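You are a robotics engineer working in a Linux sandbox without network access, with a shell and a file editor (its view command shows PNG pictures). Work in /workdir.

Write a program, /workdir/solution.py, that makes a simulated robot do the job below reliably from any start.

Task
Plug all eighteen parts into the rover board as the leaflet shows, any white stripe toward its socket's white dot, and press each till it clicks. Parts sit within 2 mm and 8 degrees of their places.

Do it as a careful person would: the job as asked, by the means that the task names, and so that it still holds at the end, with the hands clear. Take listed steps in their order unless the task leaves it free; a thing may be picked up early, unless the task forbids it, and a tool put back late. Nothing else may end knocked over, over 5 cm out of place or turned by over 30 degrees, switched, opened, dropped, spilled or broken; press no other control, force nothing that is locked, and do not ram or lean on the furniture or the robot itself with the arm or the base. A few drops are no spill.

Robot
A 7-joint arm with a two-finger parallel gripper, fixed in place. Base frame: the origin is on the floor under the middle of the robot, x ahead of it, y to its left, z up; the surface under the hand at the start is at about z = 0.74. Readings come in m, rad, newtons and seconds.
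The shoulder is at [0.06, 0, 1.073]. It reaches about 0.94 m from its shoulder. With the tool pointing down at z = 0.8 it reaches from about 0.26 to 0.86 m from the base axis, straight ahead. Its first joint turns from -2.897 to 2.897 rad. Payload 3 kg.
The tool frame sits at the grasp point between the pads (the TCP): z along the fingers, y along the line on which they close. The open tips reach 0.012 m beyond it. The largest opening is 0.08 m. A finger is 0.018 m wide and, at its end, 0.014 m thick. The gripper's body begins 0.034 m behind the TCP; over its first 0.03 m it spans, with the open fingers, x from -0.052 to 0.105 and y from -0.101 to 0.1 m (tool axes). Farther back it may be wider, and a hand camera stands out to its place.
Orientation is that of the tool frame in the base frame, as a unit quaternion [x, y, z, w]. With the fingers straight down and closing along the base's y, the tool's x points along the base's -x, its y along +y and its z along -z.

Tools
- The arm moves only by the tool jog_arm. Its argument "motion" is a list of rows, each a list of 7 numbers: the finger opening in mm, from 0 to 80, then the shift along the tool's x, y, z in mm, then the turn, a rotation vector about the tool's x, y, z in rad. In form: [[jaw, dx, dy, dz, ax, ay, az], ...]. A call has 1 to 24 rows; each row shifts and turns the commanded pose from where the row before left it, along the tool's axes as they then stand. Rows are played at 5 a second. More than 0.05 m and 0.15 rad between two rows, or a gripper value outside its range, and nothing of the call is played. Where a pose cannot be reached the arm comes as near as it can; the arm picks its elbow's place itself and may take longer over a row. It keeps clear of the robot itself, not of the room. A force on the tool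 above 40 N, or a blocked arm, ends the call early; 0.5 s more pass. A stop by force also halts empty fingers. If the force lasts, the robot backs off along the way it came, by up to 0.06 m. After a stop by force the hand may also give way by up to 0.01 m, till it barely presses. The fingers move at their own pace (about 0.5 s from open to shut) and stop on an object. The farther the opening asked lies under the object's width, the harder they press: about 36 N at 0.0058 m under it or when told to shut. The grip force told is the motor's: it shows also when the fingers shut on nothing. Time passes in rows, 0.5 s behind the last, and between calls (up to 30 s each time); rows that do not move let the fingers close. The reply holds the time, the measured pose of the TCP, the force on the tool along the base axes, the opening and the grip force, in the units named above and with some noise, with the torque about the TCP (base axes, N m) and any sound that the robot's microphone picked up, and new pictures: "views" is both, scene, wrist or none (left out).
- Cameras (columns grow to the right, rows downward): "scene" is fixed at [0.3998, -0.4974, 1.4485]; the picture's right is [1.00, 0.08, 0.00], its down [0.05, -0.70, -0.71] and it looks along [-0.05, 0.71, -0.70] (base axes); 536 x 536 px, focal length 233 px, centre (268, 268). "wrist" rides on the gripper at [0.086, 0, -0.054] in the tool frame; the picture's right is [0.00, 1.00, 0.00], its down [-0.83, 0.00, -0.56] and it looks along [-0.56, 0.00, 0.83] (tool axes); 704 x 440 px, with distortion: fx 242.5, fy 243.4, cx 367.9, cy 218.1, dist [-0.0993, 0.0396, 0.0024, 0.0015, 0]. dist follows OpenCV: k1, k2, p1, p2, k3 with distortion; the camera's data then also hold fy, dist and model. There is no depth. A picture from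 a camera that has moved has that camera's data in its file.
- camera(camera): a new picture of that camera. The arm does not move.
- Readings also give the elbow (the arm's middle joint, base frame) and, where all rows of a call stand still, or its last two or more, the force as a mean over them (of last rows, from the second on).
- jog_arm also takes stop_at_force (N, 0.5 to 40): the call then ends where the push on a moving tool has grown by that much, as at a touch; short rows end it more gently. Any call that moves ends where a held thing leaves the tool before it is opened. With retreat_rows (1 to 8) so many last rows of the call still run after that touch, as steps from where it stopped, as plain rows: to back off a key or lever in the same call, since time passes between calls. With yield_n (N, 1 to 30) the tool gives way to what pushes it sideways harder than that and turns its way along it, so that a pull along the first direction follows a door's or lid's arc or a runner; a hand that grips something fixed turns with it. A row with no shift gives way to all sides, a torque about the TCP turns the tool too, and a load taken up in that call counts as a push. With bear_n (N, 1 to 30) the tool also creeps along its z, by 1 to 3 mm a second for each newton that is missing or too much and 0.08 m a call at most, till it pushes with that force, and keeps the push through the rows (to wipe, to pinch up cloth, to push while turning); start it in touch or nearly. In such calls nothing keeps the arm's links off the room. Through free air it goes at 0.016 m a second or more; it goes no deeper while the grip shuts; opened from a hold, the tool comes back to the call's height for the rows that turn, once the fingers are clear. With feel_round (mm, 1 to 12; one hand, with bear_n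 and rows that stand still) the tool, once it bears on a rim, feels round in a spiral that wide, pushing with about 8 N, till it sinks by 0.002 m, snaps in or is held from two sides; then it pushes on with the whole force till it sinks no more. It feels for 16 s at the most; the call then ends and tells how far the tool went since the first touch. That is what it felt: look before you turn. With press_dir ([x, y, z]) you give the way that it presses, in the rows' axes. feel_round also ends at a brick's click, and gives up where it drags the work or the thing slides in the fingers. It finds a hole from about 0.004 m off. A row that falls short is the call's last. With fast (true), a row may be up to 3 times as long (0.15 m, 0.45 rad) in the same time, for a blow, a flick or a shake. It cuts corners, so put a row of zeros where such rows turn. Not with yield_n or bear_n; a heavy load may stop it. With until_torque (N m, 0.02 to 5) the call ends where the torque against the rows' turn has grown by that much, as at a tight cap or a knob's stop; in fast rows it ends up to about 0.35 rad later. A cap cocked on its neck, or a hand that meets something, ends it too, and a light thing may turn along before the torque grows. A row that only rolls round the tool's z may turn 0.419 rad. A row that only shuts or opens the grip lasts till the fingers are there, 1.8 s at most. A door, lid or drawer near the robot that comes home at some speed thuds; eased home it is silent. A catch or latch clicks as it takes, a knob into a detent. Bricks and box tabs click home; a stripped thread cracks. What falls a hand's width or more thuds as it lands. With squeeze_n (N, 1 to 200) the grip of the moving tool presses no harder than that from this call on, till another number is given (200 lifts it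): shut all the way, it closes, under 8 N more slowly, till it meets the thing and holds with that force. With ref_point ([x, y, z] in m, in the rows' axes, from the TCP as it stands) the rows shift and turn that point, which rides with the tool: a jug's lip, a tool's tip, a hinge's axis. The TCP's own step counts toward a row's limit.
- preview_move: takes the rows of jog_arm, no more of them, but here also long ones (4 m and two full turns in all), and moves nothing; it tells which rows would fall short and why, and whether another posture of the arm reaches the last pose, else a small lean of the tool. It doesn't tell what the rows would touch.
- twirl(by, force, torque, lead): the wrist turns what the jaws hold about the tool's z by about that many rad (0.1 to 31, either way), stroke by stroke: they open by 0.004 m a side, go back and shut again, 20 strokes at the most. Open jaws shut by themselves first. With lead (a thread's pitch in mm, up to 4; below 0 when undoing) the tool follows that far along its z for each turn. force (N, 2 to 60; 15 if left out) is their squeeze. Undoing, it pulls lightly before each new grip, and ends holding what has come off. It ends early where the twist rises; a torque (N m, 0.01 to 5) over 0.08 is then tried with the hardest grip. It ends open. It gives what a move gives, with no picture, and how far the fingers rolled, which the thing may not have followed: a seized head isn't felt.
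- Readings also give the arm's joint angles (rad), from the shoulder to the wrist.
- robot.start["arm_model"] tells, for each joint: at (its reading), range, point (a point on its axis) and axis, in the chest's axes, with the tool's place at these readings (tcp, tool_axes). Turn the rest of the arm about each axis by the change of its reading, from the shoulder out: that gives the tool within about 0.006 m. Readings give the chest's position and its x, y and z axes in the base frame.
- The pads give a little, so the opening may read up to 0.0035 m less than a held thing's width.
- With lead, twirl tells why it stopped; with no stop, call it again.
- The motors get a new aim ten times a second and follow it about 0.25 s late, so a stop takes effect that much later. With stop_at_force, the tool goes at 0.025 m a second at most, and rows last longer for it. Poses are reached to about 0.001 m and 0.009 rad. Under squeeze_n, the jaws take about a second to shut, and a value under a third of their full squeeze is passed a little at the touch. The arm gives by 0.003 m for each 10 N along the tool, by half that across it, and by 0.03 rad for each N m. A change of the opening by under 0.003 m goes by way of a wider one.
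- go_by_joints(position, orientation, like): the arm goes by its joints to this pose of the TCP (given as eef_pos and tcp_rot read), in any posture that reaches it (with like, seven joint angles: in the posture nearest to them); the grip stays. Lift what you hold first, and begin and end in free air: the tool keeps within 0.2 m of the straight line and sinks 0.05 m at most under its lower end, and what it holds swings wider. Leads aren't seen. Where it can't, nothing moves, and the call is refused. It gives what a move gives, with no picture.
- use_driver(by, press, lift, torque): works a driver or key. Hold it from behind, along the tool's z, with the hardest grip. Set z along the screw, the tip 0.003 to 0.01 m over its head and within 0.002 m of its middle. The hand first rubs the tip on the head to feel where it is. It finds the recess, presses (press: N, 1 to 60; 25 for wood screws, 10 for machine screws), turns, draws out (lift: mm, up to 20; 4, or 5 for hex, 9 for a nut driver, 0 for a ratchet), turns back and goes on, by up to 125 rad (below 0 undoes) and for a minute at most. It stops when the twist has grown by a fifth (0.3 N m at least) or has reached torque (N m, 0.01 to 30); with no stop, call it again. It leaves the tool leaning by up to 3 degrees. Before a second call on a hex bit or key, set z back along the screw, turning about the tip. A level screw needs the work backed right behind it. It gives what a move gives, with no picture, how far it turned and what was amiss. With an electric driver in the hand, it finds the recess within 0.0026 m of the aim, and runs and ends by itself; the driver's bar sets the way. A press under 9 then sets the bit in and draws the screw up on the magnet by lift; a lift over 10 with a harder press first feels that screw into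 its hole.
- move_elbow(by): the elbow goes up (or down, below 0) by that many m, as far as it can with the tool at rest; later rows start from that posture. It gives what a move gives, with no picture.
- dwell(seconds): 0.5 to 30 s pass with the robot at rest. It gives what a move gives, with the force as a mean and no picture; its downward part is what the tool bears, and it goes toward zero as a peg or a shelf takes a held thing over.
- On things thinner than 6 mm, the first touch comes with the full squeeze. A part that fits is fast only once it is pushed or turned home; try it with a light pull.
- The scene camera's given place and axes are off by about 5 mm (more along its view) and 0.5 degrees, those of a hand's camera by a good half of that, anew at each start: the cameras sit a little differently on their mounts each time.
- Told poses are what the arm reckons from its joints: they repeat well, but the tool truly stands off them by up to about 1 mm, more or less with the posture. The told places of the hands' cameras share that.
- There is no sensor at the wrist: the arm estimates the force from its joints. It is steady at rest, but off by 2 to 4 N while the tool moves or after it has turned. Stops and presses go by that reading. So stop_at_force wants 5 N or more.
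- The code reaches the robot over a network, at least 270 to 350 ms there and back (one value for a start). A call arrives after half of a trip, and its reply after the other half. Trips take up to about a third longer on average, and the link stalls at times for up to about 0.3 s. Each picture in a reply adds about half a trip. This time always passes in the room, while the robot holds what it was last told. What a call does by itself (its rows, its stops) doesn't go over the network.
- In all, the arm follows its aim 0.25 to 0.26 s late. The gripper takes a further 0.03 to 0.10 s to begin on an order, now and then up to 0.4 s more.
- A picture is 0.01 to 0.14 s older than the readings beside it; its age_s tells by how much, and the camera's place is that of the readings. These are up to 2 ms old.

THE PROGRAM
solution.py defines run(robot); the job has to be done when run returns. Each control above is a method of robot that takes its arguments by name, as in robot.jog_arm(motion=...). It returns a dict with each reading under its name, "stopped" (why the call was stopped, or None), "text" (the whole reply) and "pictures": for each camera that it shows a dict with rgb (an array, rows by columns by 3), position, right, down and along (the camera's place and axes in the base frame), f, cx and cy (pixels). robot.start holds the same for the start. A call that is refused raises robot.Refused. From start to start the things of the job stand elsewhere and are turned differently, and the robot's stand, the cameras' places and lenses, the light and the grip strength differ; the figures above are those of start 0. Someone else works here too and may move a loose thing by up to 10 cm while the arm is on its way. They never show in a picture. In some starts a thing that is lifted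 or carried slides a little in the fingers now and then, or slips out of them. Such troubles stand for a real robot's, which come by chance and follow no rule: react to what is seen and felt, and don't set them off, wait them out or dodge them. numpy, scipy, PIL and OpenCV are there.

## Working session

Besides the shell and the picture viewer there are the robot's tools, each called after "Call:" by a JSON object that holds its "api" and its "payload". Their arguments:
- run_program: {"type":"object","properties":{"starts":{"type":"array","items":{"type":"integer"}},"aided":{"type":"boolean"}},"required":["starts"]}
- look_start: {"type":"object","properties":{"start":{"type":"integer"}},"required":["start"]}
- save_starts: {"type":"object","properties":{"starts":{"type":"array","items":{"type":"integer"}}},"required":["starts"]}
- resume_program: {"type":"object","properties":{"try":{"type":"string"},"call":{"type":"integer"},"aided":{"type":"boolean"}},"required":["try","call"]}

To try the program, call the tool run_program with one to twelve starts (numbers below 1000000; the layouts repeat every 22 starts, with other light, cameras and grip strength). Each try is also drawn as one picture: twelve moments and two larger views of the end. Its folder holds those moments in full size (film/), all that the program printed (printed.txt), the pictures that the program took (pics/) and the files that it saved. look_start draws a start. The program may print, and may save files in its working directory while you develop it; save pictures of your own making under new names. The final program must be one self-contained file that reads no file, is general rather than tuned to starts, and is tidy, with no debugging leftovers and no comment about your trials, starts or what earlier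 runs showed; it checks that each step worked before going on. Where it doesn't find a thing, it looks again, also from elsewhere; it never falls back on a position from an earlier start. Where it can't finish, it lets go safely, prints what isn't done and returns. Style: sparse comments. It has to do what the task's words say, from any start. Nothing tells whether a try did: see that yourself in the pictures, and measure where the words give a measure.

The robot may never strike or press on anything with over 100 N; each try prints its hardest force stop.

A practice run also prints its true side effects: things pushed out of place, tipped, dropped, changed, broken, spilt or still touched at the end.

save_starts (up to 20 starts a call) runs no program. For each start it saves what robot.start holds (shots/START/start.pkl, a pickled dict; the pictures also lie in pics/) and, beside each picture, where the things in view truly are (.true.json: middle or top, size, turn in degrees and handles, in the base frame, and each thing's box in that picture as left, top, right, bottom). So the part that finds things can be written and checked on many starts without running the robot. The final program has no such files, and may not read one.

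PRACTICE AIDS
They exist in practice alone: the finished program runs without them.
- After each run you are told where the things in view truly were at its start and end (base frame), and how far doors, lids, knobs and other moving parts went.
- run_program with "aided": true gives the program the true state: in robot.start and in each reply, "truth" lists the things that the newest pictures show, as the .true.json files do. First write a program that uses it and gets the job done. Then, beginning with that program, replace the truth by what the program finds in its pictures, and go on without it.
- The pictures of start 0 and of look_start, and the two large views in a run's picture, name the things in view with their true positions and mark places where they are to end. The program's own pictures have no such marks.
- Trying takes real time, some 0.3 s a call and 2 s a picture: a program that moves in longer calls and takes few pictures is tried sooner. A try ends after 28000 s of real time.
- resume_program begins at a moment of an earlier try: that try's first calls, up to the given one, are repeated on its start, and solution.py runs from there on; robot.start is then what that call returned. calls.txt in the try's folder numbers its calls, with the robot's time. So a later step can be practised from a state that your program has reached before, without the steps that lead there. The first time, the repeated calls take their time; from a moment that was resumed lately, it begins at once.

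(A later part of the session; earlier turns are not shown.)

```bash
cd /workdir; cat src/80_job.py
```

```text
# ---------------------------------------------------------------- the job

class Trouble(Exception):
    """A step did not work out."""


def at_height(T, z):
    return shifted(T, (z - T[2, 3]) * EZ)


def way_out(T):
    """The steepest direction in which the open fingers can leave what is between them."""
    return unit(EZ - T[2, 1] * T[:3, 1])


class Job:
    def __init__(self, robot):
        self.arm, self.rng = Arm(robot), np.random.default_rng(0)
        self.bench = self.part = self.held = None

    # ------------------------------------------------------------ getting about

    def load(self, held=None):
        held = self.held if held is None else held
        return None if held is None else apply(held, corners(-self.part.kind.size / 2, self.part.kind.size / 2))

    def route(self, space, start, goal, width, load=None):
        """Stops on a free way: up, across, if need be by the middle of the bench, and down.

        The hand goes by way of upright from one strong lean to another, which keeps the wrist from winding up.
        """
        tips = np.r_[corners((-9, -width / 2 - 14, 0), (9, width / 2 + 14, TIP)), np.zeros((0, 3)) if load is None else load]
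        z = max(max(T[2, 3], TABLE + 44 - (tips @ T[2, :3]).min()) for T in (start, goal))
        leans = angle(np.array([start[:3, 2], goal[:3, 2]]), -EZ).max() > 22 * DEG and norm(untwist(inv(start) @ goal) / (60, 60, 60, 0.4, 0.4, 0.4)) > 1
        for lift, detour in ((0, 0), (12, 0), (28, 0), (50, 0), (10, 1), (80, 0), (40, 1), (120, 1)):
            hub = self.bench.spot((0.3 * self.bench.flat(start[:3, 3] + goal[:3, 3])[0], -160), z + lift)
            ends = [at_height(T, z + lift) for T in (start, goal)]
            turns = [pose(T[:3, :3], hub) for T in ends] if detour else ends
            stops = [ends[0], turns[0], *(map(upright, turns) if leans else ()), turns[1], ends[1]]
            way = np.array([T for a, b in zip(stops, stops[1:]) for T in [a] + between(a, b, 12, 0.08)])
            if space.room(way, width, load).min() > 5:
                return stops + [goal]
        return None

    def travel(self, goal, jaw=None, look=False):
        arm = self.arm
        stops = self.route(Space(self.bench), arm.aim, goal, arm.opening if jaw is None else max(jaw, arm.opening), self.load())
        if stops is None:
            raise Trouble("no free way")
        stops = [b for a, b in zip([arm.aim] + stops, stops) if norm(untwist(inv(a) @ b) * (1, 1, 1, 50, 50, 50)) > 0.5] or [goal]
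        if not arm.move(*stops, jaw=jaw, look=look):
            raise Trouble("the arm was stopped on its way")
        return arm.picture

    def lower(self, goal, up, heights=(2.5, 1, 0), force=13):
        """Come down on a goal gently."""
        arm = self.arm
        for attempt in range(2):
            if arm.play(between(arm.aim, shifted(goal, 4.5 * up), 5) + [shifted(goal, 4.5 * up)], stop_at_force=force):
                break
        else:
            raise Trouble("something is in the way")
        if not all(arm.creep(shifted(goal, height * up), stop_at_force=force) for height in heights):
            raise Trouble("something is in the way")

    def rise(self, height, look=False):
        arm = self.arm
        arm.move(shifted(arm.aim, 8 * way_out(arm.T)), shifted(arm.T, height * way_out(arm.T)), step=10, look=look)

    # ------------------------------------------------------------ looking

    def find_board(self):
        arm = self.arm
        for bearing in (None, 0.9, 0.3, -0.3, -0.9, 1.5, -1.5):
            if bearing is not None:
                arm.move(pose(pointing_down(bearing, 0.2), rot(EZ * bearing) @ (480, 0, 1060) + 60 * EX), look=True)
            board, share = board_outline(arm.picture)
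            if share > 0.25:
                arm.move(looking_at(apply(board, (0, -20, 0)), np.arctan2(board[1, 1], board[0, 1]), 260, 110), look=True)
                board, contrast = snap_to_dots(arm.picture, board_outline(arm.picture)[0])
                if contrast > 0.25:
                    return board
        raise Trouble("the board was not found")

    def calibrate(self):
        """Find the board, and learn from it how the camera sits. Returns the pictures taken."""
        arm, board, sightings = self.arm, self.find_board(), []
        self.bench, pictures = Bench(board), [arm.picture]
        heading, space = np.arctan2(board[1, 1], board[0, 1]), Space(self.bench)
        for turn, height, back, pitch in ((-1.4, 160, 60, 0), (-0.7, 200, 20, -0.35), (0, 150, 70, 0), (0, 130, 140, 0.35),
                                          (0.9, 200, 80, 0), (1.6, 160, 60, 0), (2.4, 180, 40, 0)):
            goal = looking_at(apply(board, (0, -25, 0)), heading + turn, height, back, pitch)
            if strain(goal) < 0.9 and space.room(goal[None], 80)[0] > 6 and arm.can_follow([goal]):
                picture = self.travel(goal, look=True)
                T = snap_to_dots(picture, board)[0] if len(sightings) < 3 else board
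                T, information = locate_board(picture, T, (3, 3, 3, 0.01, 0.01, 0.01), (2.5, 1.0))
                sightings.append((picture, inv(picture.T) @ T, information))
                board = calibrate(arm.lens, sightings, board)
                pictures.append(picture)
        fits = [(q, *locate_board(q, board, (1, 1, 1, 0.004, 0.004, 0.004))) for q in pictures[1:]]
        self.bench = Bench(calibrate(arm.lens, [(q, inv(q.T) @ T, information) for q, T, information in fits], board))
        plans = [plan_view(q, self.bench.plane(TABLE), (-300, -90), (300, 60), 4.0) for q in pictures]
        table = np.median(np.concatenate([rgb[valid & (greenness(rgb) == 0)] for rgb, valid, _ in plans]), 0)
        arm.lens.gain = (table.mean() / table).astype(np.float32)
        return pictures

    def survey(self, pictures=(), height=190.0, turn=0.0):
        """Look over the whole bench."""
        bench, pictures = self.bench, list(pictures)
        heading, space = np.arctan2(bench.board[1, 1], bench.board[0, 1]) + turn, Space(bench)
        for row, y in enumerate((-60, -170, -280)):
            for x in np.linspace(310, -250, 5)[::-1 if row % 2 else 1]:
                for back, pitch in ((0, 0), (50, 0), (90, 0.2), (140, 0.4)):
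                    goal = looking_at(bench.spot((x, y), TABLE + 7), heading, height, back, pitch)
                    if strain(goal) < 0.7 and space.room(goal[None], 80)[0] > 10:
                        with contextlib.suppress(Trouble):
                            pictures.append(self.travel(goal, 80, True))
                        break
        if len(pictures) < 6:
            raise Trouble("the bench can't be looked over")
        if bench.leaflet is None:
            bench.find_edges(pictures)
        bench.find_holder(pictures)
        bench.update(pictures)
        bench.disturbed = False

    def views(self, spot, count, stances=((100, 75, 0), (115, 40, 0), (125, 120, 0), (110, 150, 0.35), (170, 170, 0.35))):
        """Close pictures of a spot from different sides."""
        arm, space, pictures = self.arm, Space(self.bench), []
        goals = np.array([looking_at(spot, heading, *stance) for stance in stances for heading in np.arange(24) * 15 * DEG + self.rng.random()])
        goals = goals[(strain(goals) < 0.75) & (space.room(goals, 70) > 8)]
        eyes = (goals @ CAMERA)[:, :3, 3]
        sight = np.linspace(0.15, 0.7, 12)[:, None, None] * (eyes - spot) + spot
        hidden = space.over(apply(space.frame, sight).transpose(1, 2, 0), 0).min(1) < 0
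        cost = norm(eyes - spot) / 60 + 2 * strain(goals) + 3 * hidden + 0.3 * abs(wrist_turn(goals)[1] - 0.8)
        for _ in range(3 * count):
            if len(pictures) == count or np.all(cost > 99):
                break
            k = np.argmin(cost + 0.3 * abs(wrist_turn(goals)[1] - wrist_turn(arm.T)[1]))
            cost[k] = 100
            with contextlib.suppress(Trouble):
                pictures.append(self.travel(goals[k], 70, True))
                cost += 6 * ramp(angle(eyes - spot, eyes[k] - spot), 0.75, 0.1)
        if not pictures:
            raise Trouble("there is no view of it")
        return pictures

    def inspect(self, spot):
        """Look closely at a spot; the part that lies there, if any."""
        bench, pictures = self.bench, self.views(spot, 3)
        bench.update(pictures, spot, 65)
        part = min(bench.loose, key=lambda p: norm(p.at - spot), default=None)
        if part is None or norm(part.at - spot) > 24 or not any(q in pictures for q in part.pictures):
            bench.update(pictures, spot, 140)
            return None
        if part.kind is KINDS["buzzer"] and part.tilt < 45 * DEG:
            # its row of pins shows only from low down
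            pins = apply(part.T, (0, 0, -6))
            with contextlib.suppress(Trouble):
                crops = [Crop(q, pins, 9, 0.3) for q in self.views(pins, 3, ((42, 115, 0.45), (55, 140, 0.45), (70, 160, 0.4)))]
                part.T = min((part.T, part.T @ QUARTER_TURN), key=lambda T: misfit(part.kind.shape, T, crops))
        return part

    def seek(self, kind):
        """A loose part of that kind, freshly seen from close by."""
        bench, surveys = self.bench, 0
        for _ in range(12):
            needed = collections.Counter(KINDS[s.kind] for s in SOCKETS if s not in bench.seated)
            known = collections.Counter(p.kind for p in bench.loose)
            parts = [p for p in bench.loose if p.kind is kind]
            doubtful = [p for p in bench.loose if known[p.kind] > needed[p.kind] and self.rng.random() < 0.5]
            if (parts or doubtful) and not bench.disturbed:
                old = min(parts or doubtful, key=lambda p: len(p.failed_grips) + p.tilt / 2 - 3 * bench.is_on_board(p.at)
                          + norm(p.at - self.arm.T[:3, 3]) / 400)
                part = self.inspect(old.at)
                if part and part.kind is kind:
                    part.failed_grips = old.failed_grips
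                    return part
            elif surveys < 3:
                self.survey(height=(175, 140, 160)[surveys], turn=(0.0, 0.9, -0.7)[surveys])
                surveys += 1
            else:
                break
        return None

    # ------------------------------------------------------------ handling

    def hover(self, part, T):
        """Backed off from a grip till the finger tips are over the part."""
        lowest = (corners((-9, -25, 0), (9, 25, TIP)) @ T[2, :3]).min() + T[2, 3]
        top = apply(part.T, part.kind.shape.points)[:, 2].max()
        return shifted(T, max(top + 14 - lowest, 20) * way_out(T))

    def choose(self, part, socket, aside):
        space = Space(self.bench, part)
        for move in plan_moves(space, part, socket, self.rng, aside):
            pick, drop = move.start @ move.grip.G, move.goal @ move.grip.G
            over_pick, over_drop = self.hover(part, pick), shifted(drop, 24 * EZ)
            there = self.route(space, self.arm.aim, over_pick, 70)
            across = self.route(space, over_pick, over_drop, move.grip.width)
            if there and across and self.arm.can_follow(there + [pick] + across + [drop]):
                return move
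        part.failed_grips.append(np.zeros((4, 4)))
        raise Trouble("no way to grip it")

    def pick(self, part, move, doubt):
        arm, kind, grip = self.arm, part.kind, move.grip
        picture = self.travel(self.hover(part, move.start @ grip.G), look=True, jaw=grip.width + 2 * grip.gap)
        seen = polish(kind, part.pictures[-3:] + [picture], part.T, (0.38,))
        if doubt and Part(kind, seen, [Evidence(picture, part.at)]).fit < SURE - 0.1:
            return False
        start, part.T = seen @ inv(part.T) @ move.start, seen
        goal = start @ grip.G
        part.failed_grips.append(goal)
        self.lower(goal, way_out(goal))
        if norm(arm.T[:3, 3] - goal[:3, 3]) > 0.5:
            arm.creep(goal)
        self.part, held = part, inv(arm.T) @ start
        self.bench.loose.remove(part)
        held[1, 3], held[:3, :3] = 0, grip.G[:3, :3].T
        arm.wait(2, jaw=0, squeeze_n=4)
        arm.wait(3, squeeze_n=200)
        if arm.opening < 2.5 or type(grip) is Grips and not -3.5 < arm.opening - grip.width < 2.5:
            raise Trouble("the fingers did not close on it properly")
        self.held, self.width = held, arm.opening
        if self.bench.is_on_holder(part.at):
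            self.work_loose()
        self.rise(norm(self.hover(part, goal)[:3, 3] - arm.T[:3, 3]) + 4)
        return True

    def work_loose(self):
        """Lift the part a little. If it is wedged on a pocket and the holder comes along, rock it free."""
        arm, bench = self.arm, self.bench
        start, pins = arm.aim, arm.aim @ self.held @ pose(p=(3 - self.part.kind.height / 2) * EZ)
        for swing in (0, 15, 20, 25):
            rocked = [shifted(pins @ pose(rot(EX * side * swing * DEG)) @ inv(pins) @ start, 5 * EZ) for side in (0, 1, -1, 0) if swing]
            arm.move(*rocked, shifted(start, 9 * way_out(start)), step=5, look=True)
            if bench.holder_rise(arm.picture, self.part.at) < 3:
                return
            bench.disturbed = True
        arm.move(shifted(start, EZ), step=3, stop_at_force=13)
        self.let_go()
        raise Trouble("it is wedged on the holder")

    def check_hold(self):
        if self.arm.opening < self.width - 2.5:
            raise Trouble("it slipped out")

    def measure_hold(self):
        """From the newest picture, how the part sits in the fingers now."""
        arm, kind, picture = self.arm, self.part.kind, self.arm.picture
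        self.check_hold()
        prior = arm.T @ self.held
        view, axes = Evidence(picture, prior[:3, 3]), self.held[:3, :3].T
        slides = np.array([(0, 0, z, 0, a, 0) for z in np.arange(-4, 12.1, 0.5) for a in np.arange(-30, 31, 3) * DEG])
        tries = np.array([arm.T @ pose(rot(s[3:]) @ self.held[:3, :3], self.held[:3, 3] + s[:3]) for s in slides])
        best = tries[np.argmax((1, 12, 0) @ view.rough_scores(kind, tries[:, :3, :3], tries[:, :3, 3], 0.5))]
        crops = [Crop(picture, best[:3, 3], kind.shape.radius + 6, step) for step in (0.6, 0.35)]
        fits = []
        for T, centre in [(shifted(prior, z * arm.T[:3, 2]), prior) for z in (0, -1.2, 1.2)] + [(best, best)]:
            for crop in crops:
                T, _ = refine([(kind.shape, crop)], T, centre, (0.1, 0.3, 1, 0.03, 0.03, 0.02), axes=axes)
            fits.append((misfit(kind.shape, T, crops[1:]) * (1.03 if centre is best else 1), len(fits), T))
        self.held = inv(arm.T) @ min(fits)[2]
        return Part(kind, min(fits)[2], [view]).fit

    def let_go(self):
        """Open the fingers round the part and back off; it counts as loose."""
        arm, part = self.arm, self.part
        if self.held is not None:
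            part.T = arm.T @ self.held
        self.part = self.held = None
        arm.wait(2, jaw=max(arm.opening, 0.7 * part.kind.size[1]) + 5.4)
        self.rise(norm(self.hover(part, arm.T)[:3, 3] - arm.T[:3, 3]) + 6, look=True)
        self.bench.loose.append(part)

    def set_down(self, goal, measure=True):
        arm, points = self.arm, self.part.kind.shape.points
        ground = apply(goal, points)[:, 2].min()
        self.travel(shifted(goal @ inv(self.held), 24 * EZ), look=True)
        planned = goal @ inv(self.held)
        if measure:
            self.measure_hold()
        T = goal @ inv(self.held)
        if Space(self.bench).body_room(T[None])[0] < -1 or not measure:
            T = planned
        T = shifted(T, (ground - apply(T @ self.held, points)[:, 2].min()) * EZ)
        self.lower(shifted(T, 4.5 * EZ), EZ, ())
        arm.creep(shifted(T, 4.5 * EZ), 3, stop_at_force=13)
        free = arm.force[2]
        for height in (2.5, 1.2, 0.3, -0.5, -1.2, -2.0, -3.0):
            if not arm.creep(shifted(T, height * EZ), 3, stop_at_force=13) or arm.force[2] - free > 3.5 or arm.T[2, 3] - T[2, 3] > height + 1.6:
                break
        self.part.failed_grips = []
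        self.let_go()

    def press(self, goal):
        """Push the part home in small steps, giving way sideways. True if it clicked at the right depth."""
        arm, clicked, lowest = self.arm, False, -2.2
        for height in (10, 8.5, 7.3):
            if not arm.creep(shifted(goal, height * EZ), 3) or arm.force[2] > 15:
                return False
        free, force = arm.force, np.zeros(3)
        for _ in range(30):
            sideways = (0.3 * (goal[:3, 3] - arm.T[:3, 3]) + 0.1 * force) * (1, 1, 0)
            arm.play([shifted(arm.aim, sideways - (0.6 if clicked else 1.4 if force[2] < 7 else 0.8) * EZ)] * 3)
            self.check_hold()
            force, before, height = arm.force - free, height, arm.T[2, 3] - goal[2, 3]
            if not clicked and ("snap" in arm.reading["text"] or "click" in arm.reading["text"]):
                # the click comes a little short of home
                clicked, lowest = True, (before + height) / 2 - 0.6
            if force[2] > (13 if clicked else 17) or height < lowest:
                break
        for _ in range(6):
            force = arm.force - free
            if force[2] > 2.5:
                arm.play([shifted(arm.aim, force * (0.2, 0.2, 0.28))] * 3)
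        return clicked and height < 3.5

    def plug(self, socket, seat):
        arm, bench, kind = self.arm, self.bench, self.part.kind
        for attempt, offset in enumerate(((0, 0), (2, 0), (-2, 0), (0, 2), (0, -2), (4, 0), (-4, 0))):
            if kind is KINDS["buzzer"] and attempt in (1, 2) and self.turn_buzzer(seat):
                offset = (0, 0)
            picture = self.travel(shifted(seat @ inv(self.held), 18 * EZ), look=True)
            self.measure_hold()
            for part in [Part(kind, arm.T @ self.held), *bench.seated.values(), *bench.loose]:
                if norm(part.at - seat[:3, 3]) < 150:
                    picture.hide(part.T, corners(-part.kind.size / 2 - 1, part.kind.size / 2 + 1))
            board, _ = locate_board(picture, bench.board, (0.6, 0.6, 0.3, 0.002, 0.002, 0.003), farthest=150)
            goal = seat @ inv(self.held)
            across = unit(goal[:3, 1] * (1, 1, 0))
            shift = (apply(board, socket.at) - apply(bench.board, socket.at)) * (1, 1, 0) + offset[0] * np.cross(across, -EZ) + offset[1] * across
            goal = shifted(goal, shift)
            space = Space(bench)
            if min(space.body_room(goal[None])[0], space.finger_room(goal[None], self.width)[0]) < -2.5:
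                raise Trouble("it sits badly in the fingers")
            arm.move(shifted(goal, 12 * EZ), step=5)
            if self.press(goal):
                return self.let_go()
            self.rise(12 + goal[2, 3] - arm.T[2, 3])
        raise Trouble("it does not go in")

    def turn_buzzer(self, seat):
        """Take the buzzer's pins to run the other way, if the hand can turn to suit."""
        for turn in (QUARTER_TURN, inv(QUARTER_TURN)):
            goal = seat @ inv(self.held @ turn)
            space = Space(self.bench)
            if (angle(goal[:3, 2], -EZ) < 20 * DEG and strain(goal) < 0.9
                    and min(space.body_room(goal[None])[0], space.finger_room(goal[None], self.width, 2.6)[0]) > -1):
                self.held = self.held @ turn
                return True
        return False

    def is_seated(self, socket, pictures):
        kind, seat = KINDS[socket.kind], self.bench.seat(socket)
        T = polish(kind, pictures, seat, (0.5, 0.38), (0.5, 0.5, 0.7, 0.04, 0.04, 0.04))
        views = [Evidence(q, seat[:3, 3]) for q in pictures]
        fit, reversed_fit = (Part(kind, T @ turn, views).fit for turn in (np.eye(4), HALF_TURN))
        error = untwist(inv(seat) @ T)
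        return fit > SURE - 0.1 and (fit > reversed_fit or not kind.striped) and norm(error[:3]) < 2.4 and norm(error[3:]) < 8 * DEG

    # ------------------------------------------------------------ after trouble

    def get_clear(self):
        """Up into free air, and into an easy posture if the arm is at the end of a joint."""
        arm, bench = self.arm, self.bench
        self.rise(max(TABLE + 70 - arm.T[2, 3], 8))
        if arm.is_twisted or not arm.can_follow([at_height(arm.aim, TABLE + 110), at_height(upright(arm.aim), TABLE + 110)]):
            spot = bench.spot(np.clip(bench.flat(arm.T[:3, 3]), (-180, -200), (250, -90)), TABLE + 170)
            arm.move(at_height(arm.aim, TABLE + 130), pose(arm.aim[:3, :3], spot))
            arm.go_by_joints(pose(pointing_down(attitude(arm.T)[1] + 0.5 * (0.8 - wrist_turn(arm.T)[1])), spot))

    def put_away(self):
        """Set the held part down on a free place: squarely if the hand can, else as it hangs."""
        arm, space, part = self.arm, Space(self.bench), Part(self.part.kind, self.arm.T @ self.held)
        places = [T for _, T in sorted(itertools.islice(resting_places(space, part, self.rng), 600), key=lambda place: place[0])]
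        hanging, points = (upright(arm.T) @ self.held)[:3, :3], part.kind.shape.points
        places += [shifted(pose(hanging, T[:3, 3]), ((points @ T[2, :3]).min() - (points @ hanging[2]).min() + 1) * EZ) for T in places]
        for T in places:
            tool = (T @ inv(self.held))[None]
            if (min(space.body_room(tool)[0], space.finger_room(tool, self.width, 2.6)[0]) > -1 and tool[0, 2, 2] < -0.7
                    and strain(tool[0]) < 0.5 and self.rng.random() < 0.5):
                return self.set_down(T, False)
        raise Trouble("there is no place to put it")

    def recover(self):
        arm, bench = self.arm, self.bench
        for _ in range(4):
            with contextlib.suppress(Trouble, arm.robot.Refused):
                arm.aim = arm.T
                arm.wait()
                if self.held is not None and arm.opening < self.width - 2.5:
                    T = arm.T @ self.held
                    self.part.T, self.held = at_height(T, (BOARD_TOP if bench.is_on_board(T[:3, 3]) else TABLE) + 10), None
                if self.part and self.held is None:
                    self.let_go()
                self.get_clear()
                if self.part:
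                    self.put_away()
                return
        raise RuntimeError("the arm can't get free")

    # ------------------------------------------------------------ the whole

    def in_the_way(self, part, socket):
        """Another loose part that has to go first: one by the socket, or one that hems the part in."""
        bench, others = self.bench, [p for p in self.bench.loose if p is not part and len(p.failed_grips) < 3]
        blocking = [p for p in others if bench.is_on_board(p.at) and norm(p.at - bench.seat(socket)[:3, 3]) < 50]
        blocking += [p for p in others if len(part.failed_grips) > 1 and norm(p.at - part.at) < 45]
        seen = self.inspect(blocking[0].at) if blocking else None
        if seen:
            seen.failed_grips = blocking[0].failed_grips
        return seen

    def fill(self, socket):
        bench, kind, doubted = self.bench, KINDS[socket.kind], None
        for _ in range(14):
            try:
                part = self.seek(kind)
                if part is None:
                    return
                other = self.in_the_way(part, socket)
                part = other or part
                if part not in bench.loose:
                    continue
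                move = self.choose(part, next(s for s in [socket] + SOCKETS if KINDS[s.kind] is part.kind), other is not None)
                if not self.pick(part, move, doubted is None or norm(doubted - part.at) > 2):
                    doubted = part.at
                elif not move.final:
                    self.set_down(move.goal, type(move.grip) is Grips)
                else:
                    self.plug(socket, move.goal)
                    if self.is_seated(socket, [self.arm.picture]) or self.is_seated(socket, self.views(part.at, 3)):
                        bench.loose.remove(part)
                        bench.seated[socket] = Part(kind, bench.seat(socket))
                        return
                    raise Trouble("it is not seated")
            except (Trouble, self.arm.robot.Refused) as trouble:
                print(f"{socket.label}: {trouble}")
                self.recover()

    def check_board(self):
        """Look over the board; what isn't seated after all counts as loose again."""
        bench = self.bench
        pictures = [q for x in (-85, 0, 85) for q in self.views(apply(bench.board, (x, 0, 12)), 2, ((130, 60, 0), (150, 100, 0)))]
        for socket, part in list(bench.seated.items()):
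            seen = nearest(pictures, part.at, 3)
            if not (seen and self.is_seated(socket, seen) or self.is_seated(socket, self.views(part.at, 3))):
                print(f"{socket.label}: not seated after all")
                bench.loose.append(bench.seated.pop(socket))

    def work(self):
        self.survey(self.calibrate())
        for _ in range(3):
            for socket in sorted(SOCKETS, key=lambda s: (s.step, KINDS[s.kind].striped)):
                if socket not in self.bench.seated:
                    self.fill(socket)
            try:
                self.check_board()
            except Trouble:
                self.recover()
            if len(self.bench.seated) == len(SOCKETS):
                break
        board = self.bench.board
        self.travel(looking_at(board[:3, 3], np.arctan2(board[1, 1], board[0, 1]), 190, 110), 80, True)

    def withdraw(self):
        """Leave what is still held on whatever is under it, and take the hand away."""
        arm = self.arm
        arm.aim = arm.T
        if self.part:
            arm.play(between(arm.aim, at_height(arm.aim, TABLE + TIP), 4), stop_at_force=10)
            self.let_go()
        arm.move(at_height(arm.aim, max(arm.T[2, 3], TABLE + 170)), jaw=80)


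def run(robot):
    job = Job(robot)
    try:
        job.work()
    except Exception as error:
        print("stopped:", error)
    job.withdraw()
    missing = [s.label for s in SOCKETS if not job.bench or s not in job.bench.seated]
    print("not done: " + ", ".join(missing) if missing else "all eighteen parts are plugged in")
```

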